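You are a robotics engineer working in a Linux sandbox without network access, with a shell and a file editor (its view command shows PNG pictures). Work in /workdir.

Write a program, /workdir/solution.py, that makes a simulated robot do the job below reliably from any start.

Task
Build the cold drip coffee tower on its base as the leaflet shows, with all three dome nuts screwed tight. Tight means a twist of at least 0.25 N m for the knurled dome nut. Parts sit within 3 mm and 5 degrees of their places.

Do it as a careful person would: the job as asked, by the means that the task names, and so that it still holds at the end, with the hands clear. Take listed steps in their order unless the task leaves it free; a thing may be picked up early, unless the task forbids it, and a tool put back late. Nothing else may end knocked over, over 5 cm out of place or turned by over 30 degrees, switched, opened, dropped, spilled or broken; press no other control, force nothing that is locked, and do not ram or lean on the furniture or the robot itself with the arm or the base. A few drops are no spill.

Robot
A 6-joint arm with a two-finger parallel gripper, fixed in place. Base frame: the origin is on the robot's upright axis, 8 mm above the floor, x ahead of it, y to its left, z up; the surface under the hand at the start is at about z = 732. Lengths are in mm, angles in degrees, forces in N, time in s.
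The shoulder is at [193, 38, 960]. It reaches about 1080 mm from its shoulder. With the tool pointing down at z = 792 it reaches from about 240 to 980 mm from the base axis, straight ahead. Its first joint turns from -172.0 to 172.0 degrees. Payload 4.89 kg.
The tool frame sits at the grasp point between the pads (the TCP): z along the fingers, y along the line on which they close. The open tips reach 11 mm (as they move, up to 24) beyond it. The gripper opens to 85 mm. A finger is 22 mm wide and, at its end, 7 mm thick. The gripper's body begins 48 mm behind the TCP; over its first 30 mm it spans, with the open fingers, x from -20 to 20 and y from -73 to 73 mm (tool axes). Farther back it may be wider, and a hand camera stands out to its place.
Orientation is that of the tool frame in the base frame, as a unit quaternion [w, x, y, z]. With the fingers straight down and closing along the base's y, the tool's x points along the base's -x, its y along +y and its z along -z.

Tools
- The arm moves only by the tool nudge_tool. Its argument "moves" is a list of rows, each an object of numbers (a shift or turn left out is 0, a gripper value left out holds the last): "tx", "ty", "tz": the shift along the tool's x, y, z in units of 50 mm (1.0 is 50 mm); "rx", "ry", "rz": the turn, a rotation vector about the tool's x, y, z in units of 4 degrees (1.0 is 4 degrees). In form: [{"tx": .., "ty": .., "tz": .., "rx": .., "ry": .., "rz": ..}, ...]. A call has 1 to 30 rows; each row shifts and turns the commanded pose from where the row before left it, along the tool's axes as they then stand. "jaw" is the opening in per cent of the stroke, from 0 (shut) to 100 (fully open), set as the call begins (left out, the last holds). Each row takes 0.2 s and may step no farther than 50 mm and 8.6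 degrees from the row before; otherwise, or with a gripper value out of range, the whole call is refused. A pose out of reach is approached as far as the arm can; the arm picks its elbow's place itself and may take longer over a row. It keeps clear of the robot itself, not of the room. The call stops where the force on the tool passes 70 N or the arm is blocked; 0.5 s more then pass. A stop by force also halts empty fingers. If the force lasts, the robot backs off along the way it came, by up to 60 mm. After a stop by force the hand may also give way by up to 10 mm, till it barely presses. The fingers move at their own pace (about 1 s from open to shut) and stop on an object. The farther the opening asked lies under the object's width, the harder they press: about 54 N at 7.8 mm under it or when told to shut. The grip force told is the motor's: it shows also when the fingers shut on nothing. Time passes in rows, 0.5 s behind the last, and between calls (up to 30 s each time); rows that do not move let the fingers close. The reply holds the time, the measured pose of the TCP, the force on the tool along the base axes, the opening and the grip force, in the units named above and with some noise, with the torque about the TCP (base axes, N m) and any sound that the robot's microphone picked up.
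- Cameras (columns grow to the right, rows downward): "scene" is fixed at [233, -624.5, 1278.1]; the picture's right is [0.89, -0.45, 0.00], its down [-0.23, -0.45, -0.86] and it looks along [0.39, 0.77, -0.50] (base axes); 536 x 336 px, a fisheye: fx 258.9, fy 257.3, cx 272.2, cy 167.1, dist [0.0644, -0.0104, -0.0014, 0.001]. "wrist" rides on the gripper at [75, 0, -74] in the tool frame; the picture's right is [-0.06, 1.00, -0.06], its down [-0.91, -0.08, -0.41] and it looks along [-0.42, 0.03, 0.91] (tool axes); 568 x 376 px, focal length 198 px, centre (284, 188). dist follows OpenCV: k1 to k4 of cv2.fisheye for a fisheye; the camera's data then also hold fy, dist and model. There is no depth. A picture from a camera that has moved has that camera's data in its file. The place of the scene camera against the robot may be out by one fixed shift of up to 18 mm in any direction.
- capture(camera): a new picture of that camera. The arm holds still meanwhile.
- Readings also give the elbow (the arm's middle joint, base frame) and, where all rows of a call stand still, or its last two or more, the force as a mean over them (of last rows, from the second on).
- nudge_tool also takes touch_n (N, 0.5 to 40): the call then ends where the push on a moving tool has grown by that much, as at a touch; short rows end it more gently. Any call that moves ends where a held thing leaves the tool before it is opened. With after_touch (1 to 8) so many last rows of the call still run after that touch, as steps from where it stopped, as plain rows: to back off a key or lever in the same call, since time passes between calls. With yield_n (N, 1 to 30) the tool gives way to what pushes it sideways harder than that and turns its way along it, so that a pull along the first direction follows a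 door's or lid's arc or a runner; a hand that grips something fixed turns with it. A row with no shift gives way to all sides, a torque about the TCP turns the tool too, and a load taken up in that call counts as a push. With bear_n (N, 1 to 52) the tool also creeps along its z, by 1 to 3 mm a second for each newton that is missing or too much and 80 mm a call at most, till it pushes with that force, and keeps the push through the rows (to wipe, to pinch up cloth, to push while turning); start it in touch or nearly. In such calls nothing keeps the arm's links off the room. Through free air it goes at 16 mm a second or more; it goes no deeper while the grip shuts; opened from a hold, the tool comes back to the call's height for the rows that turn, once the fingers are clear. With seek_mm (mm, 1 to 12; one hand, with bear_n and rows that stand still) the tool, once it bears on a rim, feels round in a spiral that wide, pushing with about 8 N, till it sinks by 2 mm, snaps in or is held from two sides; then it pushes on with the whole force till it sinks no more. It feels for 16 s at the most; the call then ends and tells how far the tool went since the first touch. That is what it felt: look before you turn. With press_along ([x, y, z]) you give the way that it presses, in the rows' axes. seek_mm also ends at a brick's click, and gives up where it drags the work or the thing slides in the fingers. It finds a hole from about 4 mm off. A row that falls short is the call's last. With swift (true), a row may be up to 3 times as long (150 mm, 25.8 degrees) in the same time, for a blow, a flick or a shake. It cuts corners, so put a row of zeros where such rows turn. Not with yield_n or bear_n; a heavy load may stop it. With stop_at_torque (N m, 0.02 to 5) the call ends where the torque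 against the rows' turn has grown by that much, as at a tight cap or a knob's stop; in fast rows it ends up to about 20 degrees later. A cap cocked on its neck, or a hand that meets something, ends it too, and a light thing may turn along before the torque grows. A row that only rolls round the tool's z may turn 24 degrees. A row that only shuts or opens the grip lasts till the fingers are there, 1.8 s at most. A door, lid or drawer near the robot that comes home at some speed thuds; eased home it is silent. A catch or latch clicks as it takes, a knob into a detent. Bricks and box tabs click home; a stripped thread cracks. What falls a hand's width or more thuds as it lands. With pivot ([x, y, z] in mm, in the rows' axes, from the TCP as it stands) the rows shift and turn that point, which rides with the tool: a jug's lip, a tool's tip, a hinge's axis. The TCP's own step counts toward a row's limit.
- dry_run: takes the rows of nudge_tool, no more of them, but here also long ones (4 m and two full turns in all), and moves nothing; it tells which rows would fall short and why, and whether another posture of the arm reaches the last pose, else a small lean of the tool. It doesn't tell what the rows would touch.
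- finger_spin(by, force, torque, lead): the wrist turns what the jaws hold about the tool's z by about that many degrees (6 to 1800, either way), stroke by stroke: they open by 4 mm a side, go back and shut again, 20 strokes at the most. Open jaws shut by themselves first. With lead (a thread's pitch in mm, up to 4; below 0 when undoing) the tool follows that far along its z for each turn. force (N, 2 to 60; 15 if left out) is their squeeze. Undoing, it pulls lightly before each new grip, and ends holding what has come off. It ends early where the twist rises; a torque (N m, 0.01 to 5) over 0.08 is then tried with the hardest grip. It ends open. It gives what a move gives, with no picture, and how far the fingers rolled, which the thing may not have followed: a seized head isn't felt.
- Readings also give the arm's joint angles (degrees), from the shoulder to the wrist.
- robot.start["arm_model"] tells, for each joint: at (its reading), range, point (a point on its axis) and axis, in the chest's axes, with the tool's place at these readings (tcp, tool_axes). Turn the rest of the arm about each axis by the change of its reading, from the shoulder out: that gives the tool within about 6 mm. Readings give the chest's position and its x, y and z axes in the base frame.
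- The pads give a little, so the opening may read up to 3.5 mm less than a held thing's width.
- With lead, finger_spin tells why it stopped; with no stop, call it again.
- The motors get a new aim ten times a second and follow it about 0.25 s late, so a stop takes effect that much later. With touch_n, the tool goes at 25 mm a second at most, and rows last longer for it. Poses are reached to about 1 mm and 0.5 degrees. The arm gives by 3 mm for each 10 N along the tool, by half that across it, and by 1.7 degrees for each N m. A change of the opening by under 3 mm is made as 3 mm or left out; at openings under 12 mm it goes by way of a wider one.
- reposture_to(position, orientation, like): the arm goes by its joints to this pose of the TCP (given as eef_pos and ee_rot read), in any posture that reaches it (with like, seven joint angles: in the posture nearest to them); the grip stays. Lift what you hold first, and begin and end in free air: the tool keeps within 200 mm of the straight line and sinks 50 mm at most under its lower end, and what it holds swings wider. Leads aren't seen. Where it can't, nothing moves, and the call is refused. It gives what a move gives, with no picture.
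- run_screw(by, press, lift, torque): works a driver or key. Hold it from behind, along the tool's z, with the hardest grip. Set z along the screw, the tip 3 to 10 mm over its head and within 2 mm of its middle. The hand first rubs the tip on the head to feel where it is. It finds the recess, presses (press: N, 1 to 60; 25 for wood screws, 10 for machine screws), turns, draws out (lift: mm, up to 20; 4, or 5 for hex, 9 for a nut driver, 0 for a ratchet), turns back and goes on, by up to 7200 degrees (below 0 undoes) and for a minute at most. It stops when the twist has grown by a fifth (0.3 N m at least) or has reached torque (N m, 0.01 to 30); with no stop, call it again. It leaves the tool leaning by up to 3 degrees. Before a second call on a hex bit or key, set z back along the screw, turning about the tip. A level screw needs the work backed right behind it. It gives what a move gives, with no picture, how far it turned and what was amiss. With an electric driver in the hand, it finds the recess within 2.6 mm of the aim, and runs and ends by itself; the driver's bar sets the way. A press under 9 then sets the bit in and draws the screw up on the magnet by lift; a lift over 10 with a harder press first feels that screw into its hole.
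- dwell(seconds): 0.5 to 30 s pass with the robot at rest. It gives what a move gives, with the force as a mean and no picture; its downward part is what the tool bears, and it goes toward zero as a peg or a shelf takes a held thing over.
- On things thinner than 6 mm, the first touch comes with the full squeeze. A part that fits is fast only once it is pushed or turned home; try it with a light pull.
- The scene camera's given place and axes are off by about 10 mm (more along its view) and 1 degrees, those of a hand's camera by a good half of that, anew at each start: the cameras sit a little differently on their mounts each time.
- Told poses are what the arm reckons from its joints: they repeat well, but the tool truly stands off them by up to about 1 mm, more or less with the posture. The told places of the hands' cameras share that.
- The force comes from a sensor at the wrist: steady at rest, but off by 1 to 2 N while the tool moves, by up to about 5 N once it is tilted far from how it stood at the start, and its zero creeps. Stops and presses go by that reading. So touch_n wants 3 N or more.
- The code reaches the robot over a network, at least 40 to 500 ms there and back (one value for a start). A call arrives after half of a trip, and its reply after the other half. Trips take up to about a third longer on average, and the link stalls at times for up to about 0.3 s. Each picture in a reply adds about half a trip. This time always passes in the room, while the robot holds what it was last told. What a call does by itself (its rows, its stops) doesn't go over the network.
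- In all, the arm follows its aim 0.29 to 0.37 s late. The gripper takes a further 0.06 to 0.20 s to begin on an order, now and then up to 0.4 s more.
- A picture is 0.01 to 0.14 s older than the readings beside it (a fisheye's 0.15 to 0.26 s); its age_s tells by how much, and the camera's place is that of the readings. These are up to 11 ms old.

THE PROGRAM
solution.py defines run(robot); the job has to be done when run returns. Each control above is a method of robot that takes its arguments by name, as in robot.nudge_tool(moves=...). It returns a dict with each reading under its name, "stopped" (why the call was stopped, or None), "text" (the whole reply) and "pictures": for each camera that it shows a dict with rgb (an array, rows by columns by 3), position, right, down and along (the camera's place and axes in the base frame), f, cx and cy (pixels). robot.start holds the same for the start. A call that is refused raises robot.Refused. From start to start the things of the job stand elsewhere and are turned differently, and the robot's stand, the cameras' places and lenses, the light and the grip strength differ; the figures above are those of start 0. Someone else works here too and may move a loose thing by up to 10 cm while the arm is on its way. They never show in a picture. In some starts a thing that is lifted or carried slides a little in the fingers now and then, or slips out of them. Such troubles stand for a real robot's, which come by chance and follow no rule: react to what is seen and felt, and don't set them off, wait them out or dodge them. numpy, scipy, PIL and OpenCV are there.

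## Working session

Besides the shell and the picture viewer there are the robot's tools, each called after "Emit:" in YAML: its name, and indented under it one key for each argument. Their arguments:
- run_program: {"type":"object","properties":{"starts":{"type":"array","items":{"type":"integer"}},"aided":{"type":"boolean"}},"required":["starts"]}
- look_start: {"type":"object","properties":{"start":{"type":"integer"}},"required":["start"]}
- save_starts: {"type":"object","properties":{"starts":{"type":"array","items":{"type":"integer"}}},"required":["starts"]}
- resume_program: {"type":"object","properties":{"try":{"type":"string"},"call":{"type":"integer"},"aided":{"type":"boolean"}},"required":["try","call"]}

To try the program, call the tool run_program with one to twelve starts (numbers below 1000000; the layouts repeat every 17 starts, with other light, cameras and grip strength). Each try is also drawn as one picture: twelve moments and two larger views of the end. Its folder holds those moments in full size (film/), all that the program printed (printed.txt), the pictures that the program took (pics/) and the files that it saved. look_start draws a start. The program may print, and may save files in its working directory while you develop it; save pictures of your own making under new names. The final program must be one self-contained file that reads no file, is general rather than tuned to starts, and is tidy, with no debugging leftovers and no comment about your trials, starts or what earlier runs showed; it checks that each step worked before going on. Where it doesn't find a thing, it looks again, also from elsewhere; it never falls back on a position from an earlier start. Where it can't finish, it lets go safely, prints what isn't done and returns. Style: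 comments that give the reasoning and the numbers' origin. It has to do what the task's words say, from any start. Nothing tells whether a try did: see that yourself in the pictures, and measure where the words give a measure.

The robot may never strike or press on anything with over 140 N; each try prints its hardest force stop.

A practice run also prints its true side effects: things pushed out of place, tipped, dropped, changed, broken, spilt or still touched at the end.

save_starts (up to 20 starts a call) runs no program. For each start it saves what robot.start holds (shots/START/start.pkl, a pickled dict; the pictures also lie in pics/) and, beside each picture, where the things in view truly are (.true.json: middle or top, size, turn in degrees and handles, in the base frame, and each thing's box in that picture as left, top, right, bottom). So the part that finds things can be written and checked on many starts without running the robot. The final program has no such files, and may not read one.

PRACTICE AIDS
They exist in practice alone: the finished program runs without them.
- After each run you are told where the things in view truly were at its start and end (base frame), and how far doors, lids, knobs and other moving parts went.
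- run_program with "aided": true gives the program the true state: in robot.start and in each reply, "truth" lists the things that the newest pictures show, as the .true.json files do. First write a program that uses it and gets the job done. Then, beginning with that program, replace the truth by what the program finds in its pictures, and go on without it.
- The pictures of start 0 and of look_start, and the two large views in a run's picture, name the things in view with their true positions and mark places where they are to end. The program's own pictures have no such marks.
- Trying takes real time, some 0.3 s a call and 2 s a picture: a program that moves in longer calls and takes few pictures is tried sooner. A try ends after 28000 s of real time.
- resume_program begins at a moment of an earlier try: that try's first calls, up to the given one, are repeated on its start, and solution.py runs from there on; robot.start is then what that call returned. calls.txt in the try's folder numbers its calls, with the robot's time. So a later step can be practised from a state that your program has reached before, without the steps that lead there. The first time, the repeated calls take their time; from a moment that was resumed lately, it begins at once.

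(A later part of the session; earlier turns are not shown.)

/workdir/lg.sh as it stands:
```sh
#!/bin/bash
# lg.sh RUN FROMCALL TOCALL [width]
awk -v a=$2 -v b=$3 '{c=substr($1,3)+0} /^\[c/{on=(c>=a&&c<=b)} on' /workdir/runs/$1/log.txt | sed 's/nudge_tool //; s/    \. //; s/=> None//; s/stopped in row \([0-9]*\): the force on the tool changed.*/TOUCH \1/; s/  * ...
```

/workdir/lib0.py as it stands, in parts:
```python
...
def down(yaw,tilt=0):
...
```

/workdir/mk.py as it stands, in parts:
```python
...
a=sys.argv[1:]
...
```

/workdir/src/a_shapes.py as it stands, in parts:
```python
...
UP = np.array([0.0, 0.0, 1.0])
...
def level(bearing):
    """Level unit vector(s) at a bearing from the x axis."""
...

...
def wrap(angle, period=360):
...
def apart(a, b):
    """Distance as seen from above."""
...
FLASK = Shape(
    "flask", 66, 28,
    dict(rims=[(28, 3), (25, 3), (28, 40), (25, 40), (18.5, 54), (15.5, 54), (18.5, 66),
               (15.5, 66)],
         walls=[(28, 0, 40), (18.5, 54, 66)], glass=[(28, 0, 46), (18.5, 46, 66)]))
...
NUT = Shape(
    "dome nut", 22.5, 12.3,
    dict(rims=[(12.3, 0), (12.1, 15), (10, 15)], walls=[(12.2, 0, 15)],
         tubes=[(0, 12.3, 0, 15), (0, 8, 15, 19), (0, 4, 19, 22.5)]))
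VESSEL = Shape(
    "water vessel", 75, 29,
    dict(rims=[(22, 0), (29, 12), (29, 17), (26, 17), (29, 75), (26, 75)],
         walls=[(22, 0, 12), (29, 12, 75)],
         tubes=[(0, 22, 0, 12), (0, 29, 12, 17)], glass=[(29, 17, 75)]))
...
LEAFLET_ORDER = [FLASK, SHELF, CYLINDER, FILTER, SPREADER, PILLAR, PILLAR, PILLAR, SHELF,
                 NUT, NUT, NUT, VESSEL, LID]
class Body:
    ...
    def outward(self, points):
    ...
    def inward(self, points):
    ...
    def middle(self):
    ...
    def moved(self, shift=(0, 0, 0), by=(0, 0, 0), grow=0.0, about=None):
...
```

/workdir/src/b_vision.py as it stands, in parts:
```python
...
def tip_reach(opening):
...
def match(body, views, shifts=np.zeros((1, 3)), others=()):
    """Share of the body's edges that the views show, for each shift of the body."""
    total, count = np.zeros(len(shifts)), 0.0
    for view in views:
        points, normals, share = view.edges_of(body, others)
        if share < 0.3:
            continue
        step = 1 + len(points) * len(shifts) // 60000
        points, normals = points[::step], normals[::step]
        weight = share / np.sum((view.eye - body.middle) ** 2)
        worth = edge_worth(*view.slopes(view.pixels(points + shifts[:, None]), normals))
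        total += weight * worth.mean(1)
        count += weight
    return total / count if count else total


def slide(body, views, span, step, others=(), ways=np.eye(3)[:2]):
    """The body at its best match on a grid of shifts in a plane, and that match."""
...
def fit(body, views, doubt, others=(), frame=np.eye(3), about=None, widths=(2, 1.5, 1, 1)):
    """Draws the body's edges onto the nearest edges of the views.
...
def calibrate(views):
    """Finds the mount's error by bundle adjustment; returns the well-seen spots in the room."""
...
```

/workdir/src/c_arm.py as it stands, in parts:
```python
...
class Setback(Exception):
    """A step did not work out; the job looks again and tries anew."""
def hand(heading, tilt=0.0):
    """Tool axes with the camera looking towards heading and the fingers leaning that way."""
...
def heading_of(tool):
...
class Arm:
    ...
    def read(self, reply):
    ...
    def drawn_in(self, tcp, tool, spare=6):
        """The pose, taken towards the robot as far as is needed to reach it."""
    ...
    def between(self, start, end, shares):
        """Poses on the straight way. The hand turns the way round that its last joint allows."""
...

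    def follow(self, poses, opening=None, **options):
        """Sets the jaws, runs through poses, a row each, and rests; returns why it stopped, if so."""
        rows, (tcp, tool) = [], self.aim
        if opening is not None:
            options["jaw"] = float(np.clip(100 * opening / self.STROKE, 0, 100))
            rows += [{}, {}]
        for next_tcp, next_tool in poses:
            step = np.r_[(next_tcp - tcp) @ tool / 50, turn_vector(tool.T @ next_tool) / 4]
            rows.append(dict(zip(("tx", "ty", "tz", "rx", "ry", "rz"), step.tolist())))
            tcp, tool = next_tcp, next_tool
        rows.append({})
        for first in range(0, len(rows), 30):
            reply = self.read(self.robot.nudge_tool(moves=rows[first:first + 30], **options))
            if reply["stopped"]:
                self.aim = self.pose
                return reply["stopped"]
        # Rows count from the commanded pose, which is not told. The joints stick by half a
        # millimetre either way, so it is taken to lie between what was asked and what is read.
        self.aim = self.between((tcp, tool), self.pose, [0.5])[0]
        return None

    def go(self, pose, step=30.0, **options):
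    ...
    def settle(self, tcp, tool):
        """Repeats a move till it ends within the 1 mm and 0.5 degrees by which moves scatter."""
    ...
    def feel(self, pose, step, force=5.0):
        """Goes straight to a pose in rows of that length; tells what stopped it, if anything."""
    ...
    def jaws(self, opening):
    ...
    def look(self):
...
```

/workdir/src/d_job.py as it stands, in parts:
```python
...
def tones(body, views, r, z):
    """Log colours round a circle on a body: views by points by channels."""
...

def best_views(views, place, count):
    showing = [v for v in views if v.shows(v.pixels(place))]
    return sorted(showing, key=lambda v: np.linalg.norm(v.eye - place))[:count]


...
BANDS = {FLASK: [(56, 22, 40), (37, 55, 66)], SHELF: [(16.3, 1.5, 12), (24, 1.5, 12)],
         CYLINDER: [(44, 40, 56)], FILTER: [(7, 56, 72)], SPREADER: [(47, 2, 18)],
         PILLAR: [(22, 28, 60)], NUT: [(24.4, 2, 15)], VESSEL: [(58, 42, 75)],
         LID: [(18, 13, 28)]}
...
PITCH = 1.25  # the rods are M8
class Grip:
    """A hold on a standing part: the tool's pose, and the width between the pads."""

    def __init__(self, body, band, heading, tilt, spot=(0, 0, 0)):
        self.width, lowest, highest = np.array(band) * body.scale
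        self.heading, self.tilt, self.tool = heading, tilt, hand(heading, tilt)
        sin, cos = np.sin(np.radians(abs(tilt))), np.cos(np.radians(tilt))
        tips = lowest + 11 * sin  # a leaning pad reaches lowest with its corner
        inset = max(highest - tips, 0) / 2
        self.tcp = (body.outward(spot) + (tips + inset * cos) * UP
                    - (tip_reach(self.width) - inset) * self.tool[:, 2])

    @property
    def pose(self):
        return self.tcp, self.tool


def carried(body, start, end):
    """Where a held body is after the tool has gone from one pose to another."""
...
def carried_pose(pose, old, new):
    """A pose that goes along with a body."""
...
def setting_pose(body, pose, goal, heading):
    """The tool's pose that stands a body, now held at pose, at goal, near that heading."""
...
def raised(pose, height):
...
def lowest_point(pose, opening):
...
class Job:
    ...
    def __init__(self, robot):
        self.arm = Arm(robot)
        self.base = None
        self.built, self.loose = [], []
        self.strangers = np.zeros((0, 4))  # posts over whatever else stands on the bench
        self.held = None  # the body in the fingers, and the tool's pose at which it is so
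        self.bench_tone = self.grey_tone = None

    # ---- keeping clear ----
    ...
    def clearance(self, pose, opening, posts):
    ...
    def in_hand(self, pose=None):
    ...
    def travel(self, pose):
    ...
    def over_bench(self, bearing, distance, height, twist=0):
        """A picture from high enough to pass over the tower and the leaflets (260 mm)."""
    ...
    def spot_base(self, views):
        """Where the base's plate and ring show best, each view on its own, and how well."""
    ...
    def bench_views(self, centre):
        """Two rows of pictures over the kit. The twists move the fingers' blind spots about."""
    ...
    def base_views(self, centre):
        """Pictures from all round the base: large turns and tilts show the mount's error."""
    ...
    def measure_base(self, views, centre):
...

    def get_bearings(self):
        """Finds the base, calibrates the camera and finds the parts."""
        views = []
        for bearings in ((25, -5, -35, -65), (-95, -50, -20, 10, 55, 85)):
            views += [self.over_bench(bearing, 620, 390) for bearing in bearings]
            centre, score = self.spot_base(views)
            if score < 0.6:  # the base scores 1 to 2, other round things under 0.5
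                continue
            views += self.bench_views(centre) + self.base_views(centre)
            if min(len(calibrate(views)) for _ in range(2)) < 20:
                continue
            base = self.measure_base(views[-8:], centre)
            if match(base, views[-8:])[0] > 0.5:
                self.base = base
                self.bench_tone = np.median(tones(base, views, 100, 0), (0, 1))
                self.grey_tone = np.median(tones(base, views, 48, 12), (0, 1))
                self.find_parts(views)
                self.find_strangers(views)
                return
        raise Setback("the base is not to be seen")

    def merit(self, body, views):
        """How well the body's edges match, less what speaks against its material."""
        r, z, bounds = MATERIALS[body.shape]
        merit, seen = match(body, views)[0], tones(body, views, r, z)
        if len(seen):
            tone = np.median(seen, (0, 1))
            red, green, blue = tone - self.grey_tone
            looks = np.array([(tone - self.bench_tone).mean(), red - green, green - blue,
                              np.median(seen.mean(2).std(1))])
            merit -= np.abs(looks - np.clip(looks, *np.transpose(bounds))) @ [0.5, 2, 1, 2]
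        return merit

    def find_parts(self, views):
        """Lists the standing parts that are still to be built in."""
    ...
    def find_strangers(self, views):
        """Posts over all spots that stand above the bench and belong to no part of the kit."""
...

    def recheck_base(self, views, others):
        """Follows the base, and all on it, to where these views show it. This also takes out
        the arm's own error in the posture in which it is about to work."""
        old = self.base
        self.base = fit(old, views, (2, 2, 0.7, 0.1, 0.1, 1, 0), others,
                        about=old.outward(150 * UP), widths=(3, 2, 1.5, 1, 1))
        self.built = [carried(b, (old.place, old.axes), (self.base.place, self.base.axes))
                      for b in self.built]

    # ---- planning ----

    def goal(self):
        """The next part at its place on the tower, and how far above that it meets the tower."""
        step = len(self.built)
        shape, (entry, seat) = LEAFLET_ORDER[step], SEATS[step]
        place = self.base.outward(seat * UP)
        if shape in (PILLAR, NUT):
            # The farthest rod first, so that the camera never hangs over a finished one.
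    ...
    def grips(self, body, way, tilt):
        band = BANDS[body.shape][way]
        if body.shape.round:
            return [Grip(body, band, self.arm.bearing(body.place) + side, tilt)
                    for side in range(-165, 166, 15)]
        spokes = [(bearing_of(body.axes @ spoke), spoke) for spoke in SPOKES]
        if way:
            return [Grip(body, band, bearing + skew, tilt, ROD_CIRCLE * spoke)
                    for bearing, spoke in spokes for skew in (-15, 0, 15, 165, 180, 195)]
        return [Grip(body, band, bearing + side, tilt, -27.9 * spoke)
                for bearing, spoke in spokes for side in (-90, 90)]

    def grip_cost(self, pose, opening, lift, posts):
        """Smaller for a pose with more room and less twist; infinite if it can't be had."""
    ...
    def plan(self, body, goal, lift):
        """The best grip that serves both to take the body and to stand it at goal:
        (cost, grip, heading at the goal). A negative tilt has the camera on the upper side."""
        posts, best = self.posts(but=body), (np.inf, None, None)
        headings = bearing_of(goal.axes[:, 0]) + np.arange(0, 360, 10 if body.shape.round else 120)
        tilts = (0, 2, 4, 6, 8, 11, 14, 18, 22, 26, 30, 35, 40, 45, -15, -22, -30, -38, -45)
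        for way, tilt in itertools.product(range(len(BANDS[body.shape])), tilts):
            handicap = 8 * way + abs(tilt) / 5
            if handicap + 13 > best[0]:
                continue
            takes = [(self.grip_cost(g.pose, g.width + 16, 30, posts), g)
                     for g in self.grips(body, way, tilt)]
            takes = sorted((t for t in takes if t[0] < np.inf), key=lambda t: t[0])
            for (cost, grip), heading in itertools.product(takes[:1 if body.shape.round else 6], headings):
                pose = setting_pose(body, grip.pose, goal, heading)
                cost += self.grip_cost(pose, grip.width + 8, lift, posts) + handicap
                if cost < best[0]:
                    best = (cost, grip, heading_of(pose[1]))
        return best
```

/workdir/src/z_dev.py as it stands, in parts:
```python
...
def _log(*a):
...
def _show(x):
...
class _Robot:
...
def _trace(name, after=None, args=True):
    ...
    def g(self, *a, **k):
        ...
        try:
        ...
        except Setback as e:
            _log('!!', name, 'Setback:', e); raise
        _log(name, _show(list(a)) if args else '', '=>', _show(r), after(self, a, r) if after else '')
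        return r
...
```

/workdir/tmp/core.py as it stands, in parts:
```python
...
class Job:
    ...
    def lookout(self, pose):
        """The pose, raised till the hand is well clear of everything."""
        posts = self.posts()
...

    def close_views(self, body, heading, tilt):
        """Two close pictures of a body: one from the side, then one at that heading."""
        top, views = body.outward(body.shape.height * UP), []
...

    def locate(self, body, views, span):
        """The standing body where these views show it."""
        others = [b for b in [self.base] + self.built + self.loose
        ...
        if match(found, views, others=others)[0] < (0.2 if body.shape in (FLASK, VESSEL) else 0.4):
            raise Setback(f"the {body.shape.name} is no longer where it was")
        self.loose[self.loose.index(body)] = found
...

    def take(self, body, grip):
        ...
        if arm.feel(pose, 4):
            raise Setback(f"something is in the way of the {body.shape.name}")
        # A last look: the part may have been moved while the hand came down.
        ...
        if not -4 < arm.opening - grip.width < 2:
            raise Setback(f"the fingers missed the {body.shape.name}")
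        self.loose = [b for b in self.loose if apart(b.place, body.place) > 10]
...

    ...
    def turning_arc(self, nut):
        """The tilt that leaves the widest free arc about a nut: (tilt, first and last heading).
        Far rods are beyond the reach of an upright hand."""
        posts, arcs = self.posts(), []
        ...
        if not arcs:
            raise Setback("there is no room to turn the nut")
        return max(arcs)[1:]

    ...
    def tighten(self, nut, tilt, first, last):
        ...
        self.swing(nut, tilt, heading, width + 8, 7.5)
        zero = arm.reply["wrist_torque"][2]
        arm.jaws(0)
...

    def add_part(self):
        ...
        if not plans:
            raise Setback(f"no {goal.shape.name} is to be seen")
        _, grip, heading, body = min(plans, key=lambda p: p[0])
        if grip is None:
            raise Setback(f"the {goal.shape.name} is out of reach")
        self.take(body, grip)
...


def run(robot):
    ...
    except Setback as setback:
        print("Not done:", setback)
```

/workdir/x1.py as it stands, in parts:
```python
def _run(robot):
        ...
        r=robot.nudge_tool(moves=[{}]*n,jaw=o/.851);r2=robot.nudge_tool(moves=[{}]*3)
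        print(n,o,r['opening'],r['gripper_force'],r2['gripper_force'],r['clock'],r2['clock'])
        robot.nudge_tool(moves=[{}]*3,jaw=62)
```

View /workdir/tmp/m.png

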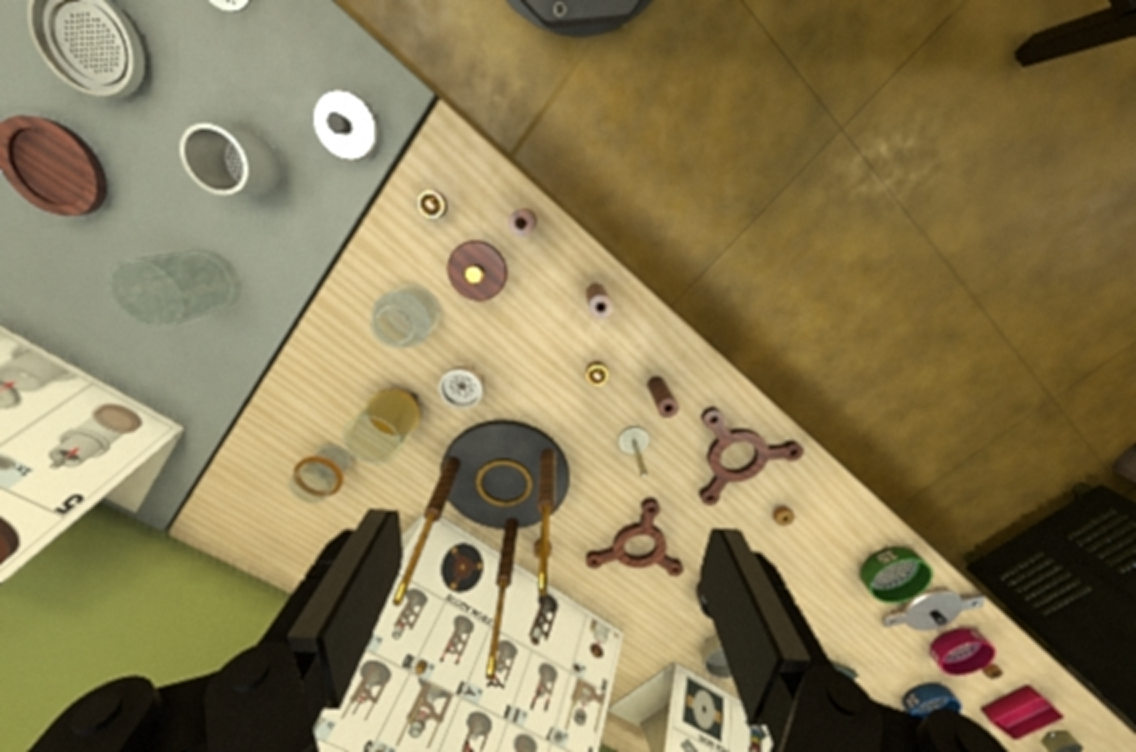

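```bash
cd /workdir && python3 - <<'E'
s=open('src/d_job.py').read()
s=s.replace("for side in range(-165, 166, 15)]","for side in range(-165, 166, 5)]").replace("g.width + 16, 30, posts","g.width + 16, 50, posts")
s=s.replace('''        self.bench_tone = self.grey_tone = None
''','''        self.vacated = None  # where that body stood
        self.bench_tone = self.grey_tone = None
''')
old=s[s.index("    def get_bearings(self)"):s.index("    def merit(self")]
new='''    def find_base(self):
        """Searches the bench for the base and calibrates the camera; returns the views."""
        views = []
        for bearings in ((25, -5, -35, -65), (-95, -50, -20, 10, 55, 85)):
            views += [self.over_bench(bearing, 620, 390) for bearing in bearings]
            centre, score = self.spot_base(views)
            if score < 0.6:  # the base scores 1 to 2, other round things under 0.5
                continue
            views += self.bench_views(centre) + self.base_views(centre)
            if min(len(calibrate(views)) for _ in range(2)) < 20:
                continue
            base = self.measure_base(views[-8:], centre)
            if match(base, views[-8:])[0] > 0.5:
                self.move_base(base)
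                self.bench_tone = np.median(tones(base, views, 100, 0), (0, 1))
                self.grey_tone = np.median(tones(base, views, 48, 12), (0, 1))
                return views
        raise Setback("the base is not to be seen")

    def survey(self):
        """Finds the base, the loose parts and whatever else stands about."""
        views = self.base and self.bench_views(self.base.place)
        if not views or not self.recheck_base(views):
            views = self.find_base()
        self.find_parts(views)
        self.find_strangers(views)

'''
s=s.replace(old,new)
old=s[s.index("    def recheck_base(self"):s.index("    # ---- planning")]
new='''    def move_base(self, base):
        self.built = [carried(b, (self.base.place, self.base.axes), (base.place, base.axes))
                      for b in self.built]
        self.base = base

    def recheck_base(self, views):
        """Follows the base, which stands loose, to where these views show it, if they do.
        This also takes out the arm's own error in the posture in which it is about to work."""
        others = self.built + ([self.in_hand()] if self.held else [])
        base = fit(self.base, views, (2, 2, 0.7, 0.1, 0.1, 1, 0), others,
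                   about=self.base.outward(150 * UP), widths=(3, 2, 1.5, 1, 1))
        seen = match(base, views, others=others)[0] > 0.38
        if seen:
            self.move_base(base)
        return seen

'''
s=s.replace(old,new)
open('src/d_job.py','w').write(s)
s=open('src/b_vision.py').read()
s=s.replace("if share < 0.3:","if len(points) < 25:")
open('src/b_vision.py','w').write(s)
s=open('src/a_shapes.py').read()
s=s.replace('''    @property
    def lean(self):''','''    @property
    def top(self):
        return self.posts()[:, 3].max()

    @property
    def lean(self):''')
open('src/a_shapes.py','w').write(s)
s=open('src/c_arm.py').read()
s=s.replace("def follow(self, poses, opening=None, **options):","def follow(self, poses, opening=None, loaded=False, **options):")
s=s.replace('''        # millimetre either way, so it is taken to lie between what was asked and what is read.
        self.aim = self.between((tcp, tool), self.pose, [0.5])[0]''','''        # millimetre either way, so it is taken to lie between what was asked and what is read,
        # unless a load bends the arm.
        self.aim = self.between((tcp, tool), self.pose, [0 if loaded else 0.5])[0]''')
s=s.replace("rows += [{}, {}]","rows.append({})")
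open('src/c_arm.py','w').write(s)
E
cat > src/e_work.py <<'E'

    # ---- looking closely ----

    def lookout(self, pose):
        """The pose, raised till the hand is well clear of everything."""
        posts = self.posts()
        for rise in range(0, 300, 10):
            higher = self.arm.drawn_in(*raised(pose, rise))
            if self.clearance(higher, self.arm.opening, posts) > 18:
                break
        return higher

    def close_views(self, body, heading, tilt):
        """Two close pictures of a body: one from the side, then one at that heading."""
        top, views = np.r_[body.middle[:2], body.top], []
        side = -80 * np.sign(wrap(heading - self.arm.bearing(top)) + 0.1)
        for tool in (hand(heading + side), hand(heading, tilt)):
            self.travel(self.lookout((top + 20 * UP - 24 * tool[:, 2], tool)))
            views.append(self.arm.look())
        return views

    def locate(self, body, views, span):
        """The standing body where these views show it."""
        others = [b for b in [self.base] + self.built + self.loose
                  if b is not body and apart(b.place, body.place) < 200]
        found = slide(body, views, span, 0.75, others)[0]
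        found = fit(found, views, (2, 2, 0.5, 0, 0, 0 if body.shape.round else 3, 0), others)
        if not plainly_seen(found, views, others):
            raise Setback(f"the {body.shape.name} is no longer where it was")
        self.loose[self.loose.index(body)] = found
        return found

    def on_tower(self, heading, tilt):
        """Looks for the next part at its place; a nut may still stand high on its stud."""
        goal = self.goal()[0]
        play = 12 if goal.shape is NUT else 2.5
        views = self.close_views(goal.moved(play * UP), heading, tilt)
        self.recheck_base(views)
        goal, others = self.goal()[0], [self.base] + self.built
        rises = np.arange(-1, play, 0.5)[:, None] * UP
        body = goal.moved(rises[match(goal, views, rises, others).argmax()])
        body = fit(body, views, (1, 1, 2, 0.5, 0.5, 0 if body.shape.round else 1, 0), others)
        sits = (apart(body.place, goal.place) < 2.5 and body.lean < 4
                and abs(body.place[2] - goal.place[2]) < play)
        return body if sits and plainly_seen(body, views, others) else None

    def check_hold(self, view):
        """Follows the held part if it has slid down or swung between the pads."""
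        arm, body = self.arm, self.in_hand()
        if not self.holding():
            raise Setback(f"the {body.shape.name} has slipped out of the fingers")
        pads = arm.tcp + (tip_reach(arm.opening) - 5) * arm.tool[:, 2]
        drops = np.arange(-3, body.top - pads[2] + 8, 0.5)[:, None] * -UP
        trials = []
        for swing in range(-30, 31, 2):
            swung = body.moved(by=swing * arm.tool[:, 1], about=pads)
            scores = match(swung, [view], drops)
            trials.append((scores.max() - abs(swing) / 300, swung.moved(drops[scores.argmax()])))
        doubt = (0.5, 0.2, 1, 0.2, 1, 0 if body.shape.round else 0.5, 0)
        fits = [fit(start, [view], doubt, frame=hand(heading_of(arm.tool)), about=pads)
                for start in (body, max(trials, key=lambda t: t[0])[1])]
        # One picture tells less than those before the grip did, so it has to fit clearly better.
        scores = [match(b, [view])[0] - margin for b, margin in zip([body] + fits, (0, 0.06, 0.08))]
        self.held = (([body] + fits)[np.argmax(scores)], arm.pose)

    # ---- taking and setting down ----

    def holding(self):
        return self.held is not None and self.arm.opening > 3

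    def reach_for(self, body, pose):
        """Brings the open fingers down round a body."""
        depth = body.top + 8 - lowest_point(pose, self.arm.opening)
        self.travel(self.arm.drawn_in(*raised(pose, depth), 1))
        if self.arm.feel(pose, 5):
            raise Setback(f"something is in the way of the {body.shape.name}")

    def take(self, planned, grip):
        arm = self.arm
        arm.jaws(grip.width + 16)
        body = self.locate(planned, self.close_views(planned, grip.heading, grip.tilt), 6)
        pose = carried_pose(grip.pose, planned, body)
        self.reach_for(body, pose)
        # A last look: the part may have been moved while the hand came down.
        self.vacated = self.locate(body, [arm.look()], 1.5)
        arm.settle(*pose)
        arm.jaws(0)
        if not -4 < arm.opening - grip.width < 2:
            raise Setback(f"the fingers missed the {body.shape.name}")
        self.loose.remove(self.vacated)
        # The pads have pushed it to their middle; it still stands on the bench.
        across = arm.tool[:, 1]
        body = body.moved(across * (across @ (arm.tcp - pose[0])))
        body = fit(body, [arm.look()], (0.3, 0.3, 0, 0, 0, 0 if body.shape.round else 1, 0))
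        self.held = (body, arm.pose)
        arm.go(arm.drawn_in(*raised(arm.pose, 30), 1), 6)
        self.check_hold(arm.look())

    def line_up(self, heading):
        """Sees the held part and the base in one picture; returns the pose that seats it."""
        view = self.arm.look()
        self.check_hold(view)
        if not self.recheck_base([view]):
            raise Setback("the base is no longer where it was")
        return setting_pose(*self.held, self.goal()[0], heading)

    def lower(self, seat, lift):
        """Feels down towards a seat, slowest where contact is due; returns the height left."""
        arm = self.arm
        for height, step in ((lift - 5, 1.2), (4, 4), (-5, 1)):
            if seat[0][2] + height < arm.tcp[2] and arm.feel(raised(seat, height), step):
                break
        return arm.tcp[2] - seat[0][2]

    def put(self, heading):
        """Carries the held part to the tower and lowers it till it bears."""
        arm = self.arm
        goal, lift = self.goal()
        over_rods = self.base.top - goal.place[2]
        seat = setting_pose(*self.held, goal, heading)
        self.travel(arm.drawn_in(*raised(seat, max(lift, over_rods) + 25), 1))
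        seat = self.line_up(heading)
        self.travel(raised(seat, lift + 10))
        for aside in [np.zeros(3)] * 2 + list(1.3 * level(np.arange(0, 360, 60.0))):
            seat = self.line_up(heading)
            arm.settle(seat[0] + aside + (lift + 4) * UP, seat[1])
            left = self.lower((seat[0] + aside, seat[1]), lift)
            for _ in range(5):
                if not 3 < left < lift - 7 or goal.shape is NUT or not self.holding():
                    break
                # It is past the entry, but has caught on the way or slid in the fingers.
                seat = self.line_up(heading)
                arm.go(raised(seat, arm.tcp[2] - seat[0][2] + 2))
                left = self.lower(seat, lift)
            # A nut slips only over the plain end of its stud, which is 5 mm long.
            if left < max(lift - (3 if goal.shape is NUT else 7), 3) or not self.holding():
                return
            arm.go(raised(arm.pose, 10), 6)
        raise Setback(f"the {goal.shape.name} does not go in")

    def let_go(self, body):
        arm = self.arm
        if arm.opening > 3:
            arm.jaws(arm.opening + 9)
        self.held = None
        rise = max(body.top + 10 - lowest_point(arm.pose, arm.opening), 10)
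        arm.go(arm.drawn_in(*raised(arm.pose, rise), 1), 12)

    def put_back(self):
        """Stands the held part where it came from."""
        arm, place = self.arm, self.vacated
        poses = [setting_pose(*self.held, place, heading) for heading in range(0, 360, 5)]
        pose = min(poses, key=lambda p: self.grip_cost(p, arm.opening + 9, 30, self.posts()))
        self.travel(raised(pose, 30))
        self.lower(pose, 30)
        self.let_go(place)
        self.loose.append(place)

    # ---- the nuts ----

    def turning_arc(self, nut):
        """The tilt that leaves the widest free arc about a nut: (tilt, first and last heading).
        Far rods are beyond the reach of an upright hand."""
        posts, arcs = self.posts(), []
        headings = self.arm.bearing(nut.place) + np.arange(140, -161, -5)
        for tilt in (0, 15, 25, 32, 38):
            grips = [Grip(nut, BANDS[NUT][0], heading, tilt) for heading in headings]
            for free, run in itertools.groupby(
                    grips, lambda g: self.grip_cost(g.pose, g.width + 8, 10, posts) < 16):
                arc = [grip.heading for grip in run]
                if free and len(arc) > 4:
                    arcs.append((arc[0] - arc[-1] - tilt, tilt, arc[0], arc[-1]))
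        if not arcs:
            raise Setback("there is no room to turn the nut")
        return max(arcs)[1:]

    def heading_at(self, nut):
        """The hand's heading, counted on from the nut's bearing."""
        bearing = self.arm.bearing(nut.place)
        return bearing + wrap(heading_of(self.arm.aim[1]) - bearing)

    def swing(self, nut, tilt, heading, pace, **options):
        """Swings the hand about the nut's axis, to its grip at that heading."""
        start, poses = self.heading_at(nut), []
        offset = self.arm.aim[0] - Grip(nut, BANDS[NUT][0], start, tilt).tcp
        count = int(np.ceil(abs(heading - start) / pace)) or 1
        for share in np.arange(1, count + 1) / count:
            grip = Grip(nut, BANDS[NUT][0], start + share * (heading - start), tilt)
            poses.append((grip.tcp + (1 - share) * offset, grip.tool))
        return self.arm.follow(poses, swift=pace > 8, **options)

    def load(self, nut):
        """The twist about the nut's axis and the push along it, as the wrist reads them."""
        force, torque = self.arm.reply["force"], self.arm.reply["wrist_torque"]
        return np.array([torque[2] + np.cross(self.arm.tcp - nut.place, force)[2], force[2]])

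    def screw_down(self, nut):
        """Runs a nut from where it stands on its stud down to the shelf, and tightens it."""
        arm, seated = self.arm, self.goal()[0]
        width, height = BANDS[NUT][0][0] * nut.scale, nut.place[2] - seated.place[2]
        seated = seated.moved((nut.middle - seated.place) * [1, 1, 0])
        tilt, first, last = self.turning_arc(seated)
        pace, zeros, snug = 7.5 if tilt else 22, [], height < 0.8
        arm.jaws(width + 9)
        self.reach_for(nut, Grip(seated.moved(height * UP), BANDS[NUT][0], first, tilt).pose)
        for _ in range(int((height + 3) / PITCH * 360 / (first - last)) + 4):
            self.swing(seated.moved(height * UP), tilt, first, pace, opening=width + 9)
            zeros.append(self.load(seated))
            if snug:
                arm.jaws(0)
            else:
                # The last turn goes slowly, as the stop comes 0.3 s late.
                lower = max(height - PITCH * (first - last) / 360, 0)
                self.swing(seated.moved(lower * UP), tilt, last, pace if lower > 0.8 else 6,
                           opening=0, loaded=True, stop_at_torque=0.13)
                height = max(height - PITCH * (first - self.heading_at(seated)) / 360, 0)
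            if abs(arm.opening - width) > 4:
                raise Setback("the fingers have lost the nut")
            twist = self.tighten(seated.moved(height * UP), tilt, last, np.mean(zeros[-6:], 0))
            if twist >= TIGHT:
                return
            snug = twist > 0.1
        raise Setback("the nut does not get tight")

    def tighten(self, nut, tilt, last, zero):
        """Turns on in steps of 3 degrees while the twist grows, by some 0.06 N m each. The
        hand bears down meanwhile, as the base is loose and would turn along."""
        twists, press = [0.0], 0.0
        while self.heading_at(nut) - 3 > last and twists[-1] < TIGHT:
            self.swing(nut.moved(-press * UP), tilt, self.heading_at(nut) - 3, 4, loaded=True)
            twist, push = self.load(nut) - zero
            if twist >= TIGHT:  # a single reading scatters by 0.02 N m
                self.arm.follow([], loaded=True)
                twist = (twist + self.load(nut)[0] - zero[0]) / 2
            twists.append(twist)
            if twist > 0.1 and push < 10:
                press = min(press + 2, 8)
            if len(twists) > 4 and max(twists[-4:]) < 0.07 or len(twists) > 14:
                break
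        if press:
            self.swing(nut, tilt, self.heading_at(nut) + 0.5, 4, loaded=True)
        return max(twists)

    # ---- step by step ----

    def add_part(self, look_first):
        goal, lift = self.goal()
        heading, tilt = self.arm.bearing(goal.place), 15
        part = self.on_tower(heading, tilt) if look_first else None
        if part is None:
            plans = [(*self.plan(b, goal, lift + 12), b) for b in self.loose if b.shape is goal.shape]
            if not plans:
                raise Setback(f"no {goal.shape.name} is to be seen")
            _, grip, heading, body = min(plans, key=lambda p: p[0])
            if grip is None:
                raise Setback(f"the {goal.shape.name} is out of reach")
            self.take(body, grip)
            self.put(heading)
            self.let_go(self.in_hand())
            tilt = grip.tilt
            part = self.on_tower(heading, tilt)
        if part is not None and part.shape is NUT:
            self.screw_down(part)
            self.let_go(part)
            part = self.on_tower(self.arm.bearing(goal.place), 15)
        if part is None or part.place[2] - self.goal()[0].place[2] > 2.5:
            raise Setback(f"the {goal.shape.name} does not sit in its place")
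        self.built.append(part)

    def back_off(self):
        """Frees the hand after a setback, and draws it up."""
        if self.holding():
            self.put_back()
        self.held = None
        if self.arm.opening > 3 and self.arm.reply["gripper_force"] > 5:
            self.arm.jaws(self.arm.opening + 9)
        if self.base:
            self.arm.go(self.lookout(raised(self.arm.pose, 60)), 12)


def run(robot):
    job = Job(robot)
    for attempt in range(4):
        try:
            if attempt:
                job.back_off()
            job.survey()
            job.add_part(look_first=attempt > 0)
            while len(job.built) < len(LEAFLET_ORDER):
                job.add_part(look_first=False)
            break
        except (Setback, robot.Refused) as setback:
            print("Setback:", setback)
    job.back_off()
    missing = [shape.name for shape in LEAFLET_ORDER[len(job.built):]]
    print("Not done: " + ", ".join(missing) if missing else "The tower is built.")
E
cat > traces.py <<'E'
_trace('survey', lambda j, a, r: '\n  base ' + _show(j.base) + ' k%.3f mount %s' % (j.base.scale, j.arm.mount.error))
_trace('find_parts', lambda j, a, r: ''.join('\n  ' + _show(b) for b in j.loose), False)
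_trace('plan', args=False)
_trace('locate', args=False)
_trace('take', lambda j, a, r: _show(a[1]), False)
_trace('check_hold', lambda j, a, r: _show(j.in_hand()) + ' m%.2f' % match(j.in_hand(), [a[0]])[0] + ' intool %s' % ((j.in_hand().place - j.arm.tcp) @ j.arm.tool).round(1), False)
_trace('recheck_base', lambda j, a, r: _show(j.base) + ' m%.2f' % match(j.base, a[0], others=j.built + ([j.in_hand()] if j.held else []))[0], False)
_trace('lower', args=False)
_trace('on_tower', lambda j, a, r: ' rel %s off %s' % (j.base.inward(r.place), r.place - j.goal()[0].place) if r else '', False)
for _n in ('put', 'add_part', 'turning_arc', 'put_back', 'back_off'): _trace(_n, args=False)
_trace('tighten', args=False)
_ps = plainly_seen
def plainly_seen(body, views, others):
    _log('seen?', _show(body), 'm%.2f' % match(body, views, others=others)[0]); return _ps(body, views, others)
E
python3 - <<'E'
s=open('/workdir/src/d_job.py').read()
s=s.replace('''def best_views(''','''def plainly_seen(body, views, others):
    """Whether close views show a body: of faint glass a third of the edges show, else two thirds."""
    return match(body, views, others=others)[0] > (0.2 if body.shape in (FLASK, VESSEL) else 0.4)


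def best_views(''')
open('/workdir/src/d_job.py','w').write(s)
E
./mk.py && python3 t6.py | sed -n '16p'
```

```text
1531 lines
15 D898 y11 ask 0/14 elf 11/15 der 8/14 ter 8/14 der 6/20 lar 26/19 lar 8/15 lar 2/14 elf 26/18 nut 22/18 nut 4/14 nut 40/39 sel 11/14 lid 14/15  7
```

Emit:
run_program:
  starts: [13,15,0,16]
  aided: true

```text
start 13: the program ran to its end; ended at 453 s after 225 calls; force stops 0; side effects: none; picture: runs/016_start13/film.png
truly, at the start (base frame, mm): drip flask middle [588.0, -459.0, 775.0], turned -102.0 degrees; tower shelf middle [868.0, -161.0, 748.0], turned 13.0 degrees; tower shelf middle [793.0, -2.0, 748.0], turned -146.0 degrees; coffee cylinder middle [613.0, -155.0, 770.0], turned -36.0 degrees; ceramic filter middle [459.0, -433.0, 779.0], turned 180.0 degrees; drip spreader middle [367.0, -252.0, 751.0], turned -107.0 degrees; tower pillar middle [601.0, -335.0, 772.0], turned 3.0 degrees; tower pillar middle [395.0, -382.0, 772.0], turned -125.0 degrees; tower pillar middle [670.0, -110.0, 772.0], turned 11.0 degrees; water vessel middle [504.0, -505.0, 779.0], turned 11.0 degrees; tower lid middle [527.0, -356.0, 756.0], turned 136.0 degrees; knurled dome nut middle [631.0, -87.0, 753.0], turned 71.0 degrees; knurled dome nut middle [486.0, -314.0, 753.0], turned -104.0 degrees; knurled dome nut middle [554.0, -233.0, 753.0], turned -10.0 degrees
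truly, at the end (base frame, mm): drip flask middle [714.0, -281.0, 789.0], turned -113.0 degrees; tower shelf middle [868.0, -161.0, 748.0], turned 13.0 degrees; tower shelf middle [728.0, -289.0, 854.0], turned -121.0 degrees; coffee cylinder middle [715.0, -281.0, 854.0], turned -46.0 degrees; ceramic filter middle [715.0, -281.0, 866.0], turned -149.0 degrees; drip spreader middle [367.0, -252.0, 751.0], turned -107.0 degrees; tower pillar middle [601.0, -335.0, 772.0], turned 3.0 degrees; tower pillar middle [395.0, -382.0, 772.0], turned -125.0 degrees; tower pillar middle [670.0, -110.0, 772.0], turned 11.0 degrees; water vessel middle [504.0, -505.0, 779.0], turned 11.0 degrees; tower lid middle [527.0, -356.0, 756.0], turned 136.0 degrees; knurled dome nut middle [631.0, -87.0, 753.0], turned 71.0 degrees; knurled dome nut middle [486.0, -314.0, 753.0], turned -104.0 degrees; knurled dome nut middle [554.0, -233.0, 753.0], turned -10.0 degrees; tower base middle [714.0, -281.0, 844.0], turned -121.0 degrees; drip tower leaflet middle [808.0, -541.0, 882.0], turned -147.0 degrees
Setback: the ceramic filter does not sit in its place
Setback: no ceramic filter is to be seen
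Setback: no ceramic filter is to be seen
Setback: no ceramic filter is to be seen
Not done: ceramic filter, drip spreader, pillar, pillar, pillar, shelf, dome nut, dome nut, dome nut, water vessel, lid
built 3 calls 225 pics 90 clock 453 real 358 cpu 56

start 15: the program ran to its end; ended at 793 s after 427 calls; force stops 0; side effects: none; picture: runs/016_start15/film.png
truly, at the start (base frame, mm): drip flask middle [707.0, -220.0, 772.0], turned 138.0 degrees; tower shelf middle [1072.0, 72.0, 743.0], turned -39.0 degrees; tower shelf middle [923.0, 172.0, 743.0], turned -115.0 degrees; coffee cylinder middle [906.0, -356.0, 767.0], turned 128.0 degrees; ceramic filter middle [882.0, 40.0, 777.0], turned 174.0 degrees; drip spreader middle [799.0, -173.0, 746.0], turned -70.0 degrees; tower pillar middle [804.0, 65.0, 769.0], turned 68.0 degrees; tower pillar middle [690.0, -13.0, 769.0], turned -38.0 degrees; tower pillar middle [611.0, -88.0, 769.0], turned -162.0 degrees; water vessel middle [829.0, -259.0, 777.0], turned -37.0 degrees; tower lid middle [663.0, -142.0, 752.0], turned 50.0 degrees; knurled dome nut middle [1062.0, -85.0, 749.0], turned 134.0 degrees; knurled dome nut middle [595.0, -181.0, 749.0], turned 83.0 degrees; knurled dome nut middle [784.0, -10.0, 749.0], turned 20.0 degrees; filter press middle [413.0, -337.0, 757.0], turned -108.0 degrees; filter plate middle [461.0, -464.0, 745.0], turned -87.0 degrees
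truly, at the end (base frame, mm): drip flask middle [935.0, -130.0, 787.0], turned 166.0 degrees; tower shelf middle [1069.0, 66.0, 743.0], turned -49.0 degrees; tower shelf middle [928.0, -146.0, 858.0], turned 155.0 degrees; coffee cylinder middle [936.0, -130.0, 858.0], turned 96.0 degrees; ceramic filter middle [936.0, -131.0, 871.0], turned 167.0 degrees; drip spreader middle [937.0, -130.0, 891.0], turned -52.0 degrees; tower pillar middle [894.0, -71.0, 897.0], turned 52.0 degrees; tower pillar middle [1006.0, -124.0, 897.0], turned -41.0 degrees; tower pillar middle [903.0, -195.0, 897.0], turned -163.0 degrees; water vessel middle [829.0, -259.0, 777.0], turned -37.0 degrees; tower lid middle [663.0, -142.0, 752.0], turned 50.0 degrees; knurled dome nut middle [1062.0, -85.0, 749.0], turned 134.0 degrees; knurled dome nut middle [595.0, -181.0, 749.0], turned 83.0 degrees; knurled dome nut middle [784.0, -10.0, 749.0], turned 20.0 degrees; black grading screen middle [1155.0, 197.0, 751.0], turned -67.0 degrees; tower base middle [935.0, -130.0, 847.0], turned -86.0 degrees
Setback: the shelf does not go in
Setback: the shelf is no longer where it was
Setback: the shelf is no longer where it was
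Setback: the shelf is no longer where it was
Not done: shelf, dome nut, dome nut, dome nut, water vessel, lid
built 8 calls 427 pics 150 clock 793 real 656 cpu 61

start 0: the program ran to its end; ended at 593 s after 321 calls; force stops 0; side effects: tower nut0 is still touched; picture: runs/016_start0/film.png
truly, at the start (base frame, mm): drip flask middle [621.0, -158.0, 764.0], turned 141.0 degrees; tower shelf middle [1107.0, 71.0, 738.0], turned 38.0 degrees; tower shelf middle [909.0, 152.0, 738.0], turned -104.0 degrees; coffee cylinder middle [784.0, -268.0, 760.0], turned -12.0 degrees; ceramic filter middle [631.0, -227.0, 768.0], turned -36.0 degrees; drip spreader middle [530.0, -141.0, 741.0], turned 33.0 degrees; tower pillar middle [762.0, 86.0, 761.0], turned 111.0 degrees; tower pillar middle [1049.0, 0.0, 761.0], turned -123.0 degrees; tower pillar middle [683.0, -266.0, 761.0], turned 42.0 degrees; water vessel middle [740.0, -191.0, 769.0], turned 141.0 degrees; tower lid middle [777.0, -15.0, 746.0], turned 120.0 degrees; knurled dome nut middle [694.0, 47.0, 743.0], turned -98.0 degrees; knurled dome nut middle [835.0, 226.0, 743.0], turned 14.0 degrees; knurled dome nut middle [658.0, 5.0, 743.0], turned -172.0 degrees; filter press middle [374.0, -326.0, 751.0], turned -131.0 degrees; filter plate middle [425.0, -429.0, 740.0], turned -145.0 degrees
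truly, at the end (base frame, mm): drip flask middle [920.0, -145.0, 778.0], turned 112.0 degrees; tower shelf middle [904.0, -148.0, 914.0], turned 102.0 degrees; tower shelf middle [930.0, -156.0, 843.0], turned -139.0 degrees; coffee cylinder middle [919.0, -143.0, 843.0], turned 20.0 degrees; ceramic filter middle [919.0, -143.0, 855.0], turned -27.0 degrees; drip spreader middle [919.0, -143.0, 873.0], turned 61.0 degrees; tower pillar middle [940.0, -82.0, 878.0], turned 100.0 degrees; tower pillar middle [856.0, -157.0, 878.0], turned -116.0 degrees; tower pillar middle [963.0, -193.0, 878.0], turned 61.0 degrees; water vessel middle [740.0, -191.0, 769.0], turned 141.0 degrees; tower lid middle [777.0, -15.0, 746.0], turned 120.0 degrees; knurled dome nut middle [963.0, -194.0, 937.0], turned 115.0 degrees; drip tower leaflet middle [1065.0, -300.0, 857.0], turned -139.0 degrees; tower base middle [920.0, -145.0, 833.0], turned -139.0 degrees; tasting glass middle [683.0, -440.0, 769.0], turned -116.0 degrees
386, in add_part
    self.screw_down(part)
    ~~~~~~~~~~~~~~~^^^^^^
  File "solution.py", line 1343, in screw_down
    if twist >= TIGHT:
                ^^^^^
NameError: name 'TIGHT' is not defined

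built 9 calls 321 pics 112 clock 593 real 527 cpu 55

start 16: the program ran to its end; ended at 263 s after 121 calls; force stops 0; side effects: none; picture: runs/016_start16/film.png
truly, at the start (base frame, mm): drip flask middle [821.0, -52.0, 766.0], turned -78.0 degrees; tower shelf middle [1075.0, -68.0, 739.0], turned 44.0 degrees; tower shelf middle [960.0, 112.0, 739.0], turned -114.0 degrees; coffee cylinder middle [797.0, -356.0, 761.0], turned 33.0 degrees; ceramic filter middle [860.0, 17.0, 770.0], turned 172.0 degrees; drip spreader middle [955.0, -38.0, 742.0], turned -179.0 degrees; tower pillar middle [691.0, -258.0, 763.0], turned -169.0 degrees; tower pillar middle [985.0, 20.0, 763.0], turned 110.0 degrees; tower pillar middle [882.0, -366.0, 763.0], turned 73.0 degrees; water vessel middle [679.0, -94.0, 770.0], turned 63.0 degrees; tower lid middle [839.0, -273.0, 747.0], turned -68.0 degrees; knurled dome nut middle [742.0, -177.0, 744.0], turned 55.0 degrees; knurled dome nut middle [619.0, -191.0, 744.0], turned -5.0 degrees; knurled dome nut middle [775.0, 56.0, 744.0], turned 73.0 degrees
truly, at the end (base frame, mm): drip flask middle [733.0, -49.0, 766.0], turned -80.0 degrees; tower shelf middle [1075.0, -68.0, 739.0], turned 44.0 degrees; tower shelf middle [960.0, 112.0, 739.0], turned -114.0 degrees; coffee cylinder middle [797.0, -356.0, 761.0], turned 33.0 degrees; ceramic filter middle [860.0, 17.0, 770.0], turned 172.0 degrees; drip spreader middle [955.0, -38.0, 742.0], turned -179.0 degrees; tower pillar middle [691.0, -258.0, 763.0], turned -169.0 degrees; tower pillar middle [985.0, 20.0, 763.0], turned 110.0 degrees; tower pillar middle [882.0, -366.0, 763.0], turned 73.0 degrees; water vessel middle [679.0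, -94.0, 770.0], turned 63.0 degrees; tower lid middle [839.0, -273.0, 747.0], turned -68.0 degrees; knurled dome nut middle [742.0, -177.0, 744.0], turned 55.0 degrees; knurled dome nut middle [619.0, -191.0, 744.0], turned -5.0 degrees
Setback: the flask is no longer where it was
Setback: the flask is no longer where it was
Setback: the base is not to be seen
Setback: row 1 steps farther than a row can; nothing moved
Not done: flask, shelf, coffee cylinder, ceramic filter, drip spreader, pillar, pillar, pillar, shelf, dome nut, dome nut, dome nut, water vessel, lid
built 0 calls 121 pics 56 clock 263 real 217 cpu 53
```

```bash
cd /workdir && python3 -m pyflakes --version 2>&1 | head -1; echo == 13; grep "seen?\|check_hold" runs/016_start13/log.txt | tr -s ' ' | sed 's/=> None//; s/@\[[^]]*\]//' | grep -v "shelf\|cylinder" | cut -c1-130 | head -20; echo == 16; ./lg.sh 016_start16 41 200 150 | grep -v "moves=" | grep -v "^ [^fb]"
```

```text
python3.13: No module named pyflakes
== 13
[c48 p22 t116] seen? flask lean0.0 err[-0.1 0.8 -0.4] tilt0 m0.39
[c51 p23 t121] seen? flask lean0.0 err[-0.3 0.9 -0.1] tilt0 m0.40
[c56 p25 t127] check_hold  flask lean0.0 err[ 0.3 0.4 -0.4] tilt0 m0.35 intool [ 0.6 0.1 42.4]
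[c58 p26 t132] check_hold  flask lean0.3 err[-0.7 -0.1 0.3] tilt0 m0.18 intool [ 0.6 0.1 42.4]
[c60 p27 t135] check_hold  flask lean0.3 err[-0.2 0.5 -0.5] tilt0 m0.47 intool [ 0.6 0.1 42.4]
[c69 p29 t154] seen? flask lean0.3 err[-0.5 0.7 1.9] tilt0 m0.53
[c130 p49 t270] seen? ceramic filter lean0.0 err[-0.2 0.3 0. ] tilt0 m0.83
[c133 p50 t274] seen? ceramic filter lean0.0 err[-0.2 0.8 0. ] tilt0 m0.74
[c138 p52 t280] check_hold  ceramic filter lean0.2 err[-0. 0.5 -0.2] tilt0 m0.63 intool [-0.7 0. 79.9]
[c140 p53 t286] check_hold  ceramic filter lean0.3 err[-0.5 0.5 0.8] tilt0 m0.49 intool [-0.7 0. 79.9]
[c142 p54 t288] check_hold  ceramic filter lean0.3 err[-0.7 0.3 0.8] tilt0 m0.69 intool [-0.7 0. 79.9]
[c155 p56 t313] seen? ceramic filter lean0.3 err[-0.2 0.3 1.7] tilt0 m0.23
[c178 p67 t359] seen? ceramic filter lean0.2 err[-1. 0.1 2.5] tilt0 m0.26
[c224 p89 t450] seen? ceramic filter lean0.2 err[-0.7 0.3 -1. ] tilt0 m0.14
== 16
[c42 p20 t68] find_parts 
 flask@[821.46 -52.47 732.67] lean0.0 err[ 0.5 -0.5 -0.3] tilt0
[c42 p20 t68] survey () 
 base base@[ 962.46 -194.47 732.67] lean0.0 yaw116.47 err[ 0.5 -0.5 -0.3] tilt0 k1.006 mount [-1.83 1.48 10.56 -0.14 0.05 -0.23]
[c42 p20 t68] MARK add_part 42 built 0
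[c42 p20 t68] plan => (19.04 grip(h-4 t4 w56.3) -3.53) 
[c47 p22 t110] seen? flask@[825.61 -58.57 732.72] lean0.0 err[92.6 -9.6 -0.3] tilt0 m0.05
[c47 p22 t110] !! locate Setback: the flask is no longer where it was
[c47 p22 t110] !! take Setback: the flask is no longer where it was
[c47 p22 t110] !! add_part Setback: the flask is no longer where it was
[c48 p22 t113] back_off 
[c66 p31 t142] recheck_base => True base@[ 962.55 -194.58 732.85] lean0.0 yaw116.62 m0.80
[c66 p31 t142] find_parts 
 flask@[732.55 -49.58 732.85] lean0.0 err[-0.5 -0.6 -0.1] tilt0
[c66 p31 t142] survey () 
 base base@[ 962.55 -194.58 732.85] lean0.0 yaw116.62 k1.006 mount [ 0.92 26.37 -55.32 -0.11 0.02 -0.22]
[c66 p31 t142] MARK add_part 66 built 0
[c70 p33 t158] recheck_base => False base@[ 962.55 -194.58 732.85] lean0.0 yaw116.62 err[ 0.5 -0.6 -0.1] tilt0 m0.18
[c70 p33 t158] seen? flask@[ 962.54 -193.9 748.12] lean0.2 err[ 229.5 -144.9 15.1] tilt0 m0.19
[c70 p33 t158] on_tower 
[c70 p33 t158] plan => (19.56 grip(h26 t4 w56.3) -3.38) 
[c75 p35 t169] seen? flask@[739.4 -55.61 732.75] lean0.0 err[ 6.4 -6.6 -0.2] tilt0 m0.14
[c75 p35 t169] !! locate Setback: the flask is no longer where it was
[c75 p35 t169] !! take Setback: the flask is no longer where it was
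[c75 p35 t169] !! add_part Setback: the flask is no longer where it was
[c76 p35 t172] back_off 
[c94 p44 t200] recheck_base => False base@[ 962.55 -194.58 732.85] lean0.0 yaw116.62 m0.26
[c114 p54 t244] !! survey Setback: the base is not to be seen
[c115 p54 t249] back_off 
[c121 p55 t263] back_off 
```

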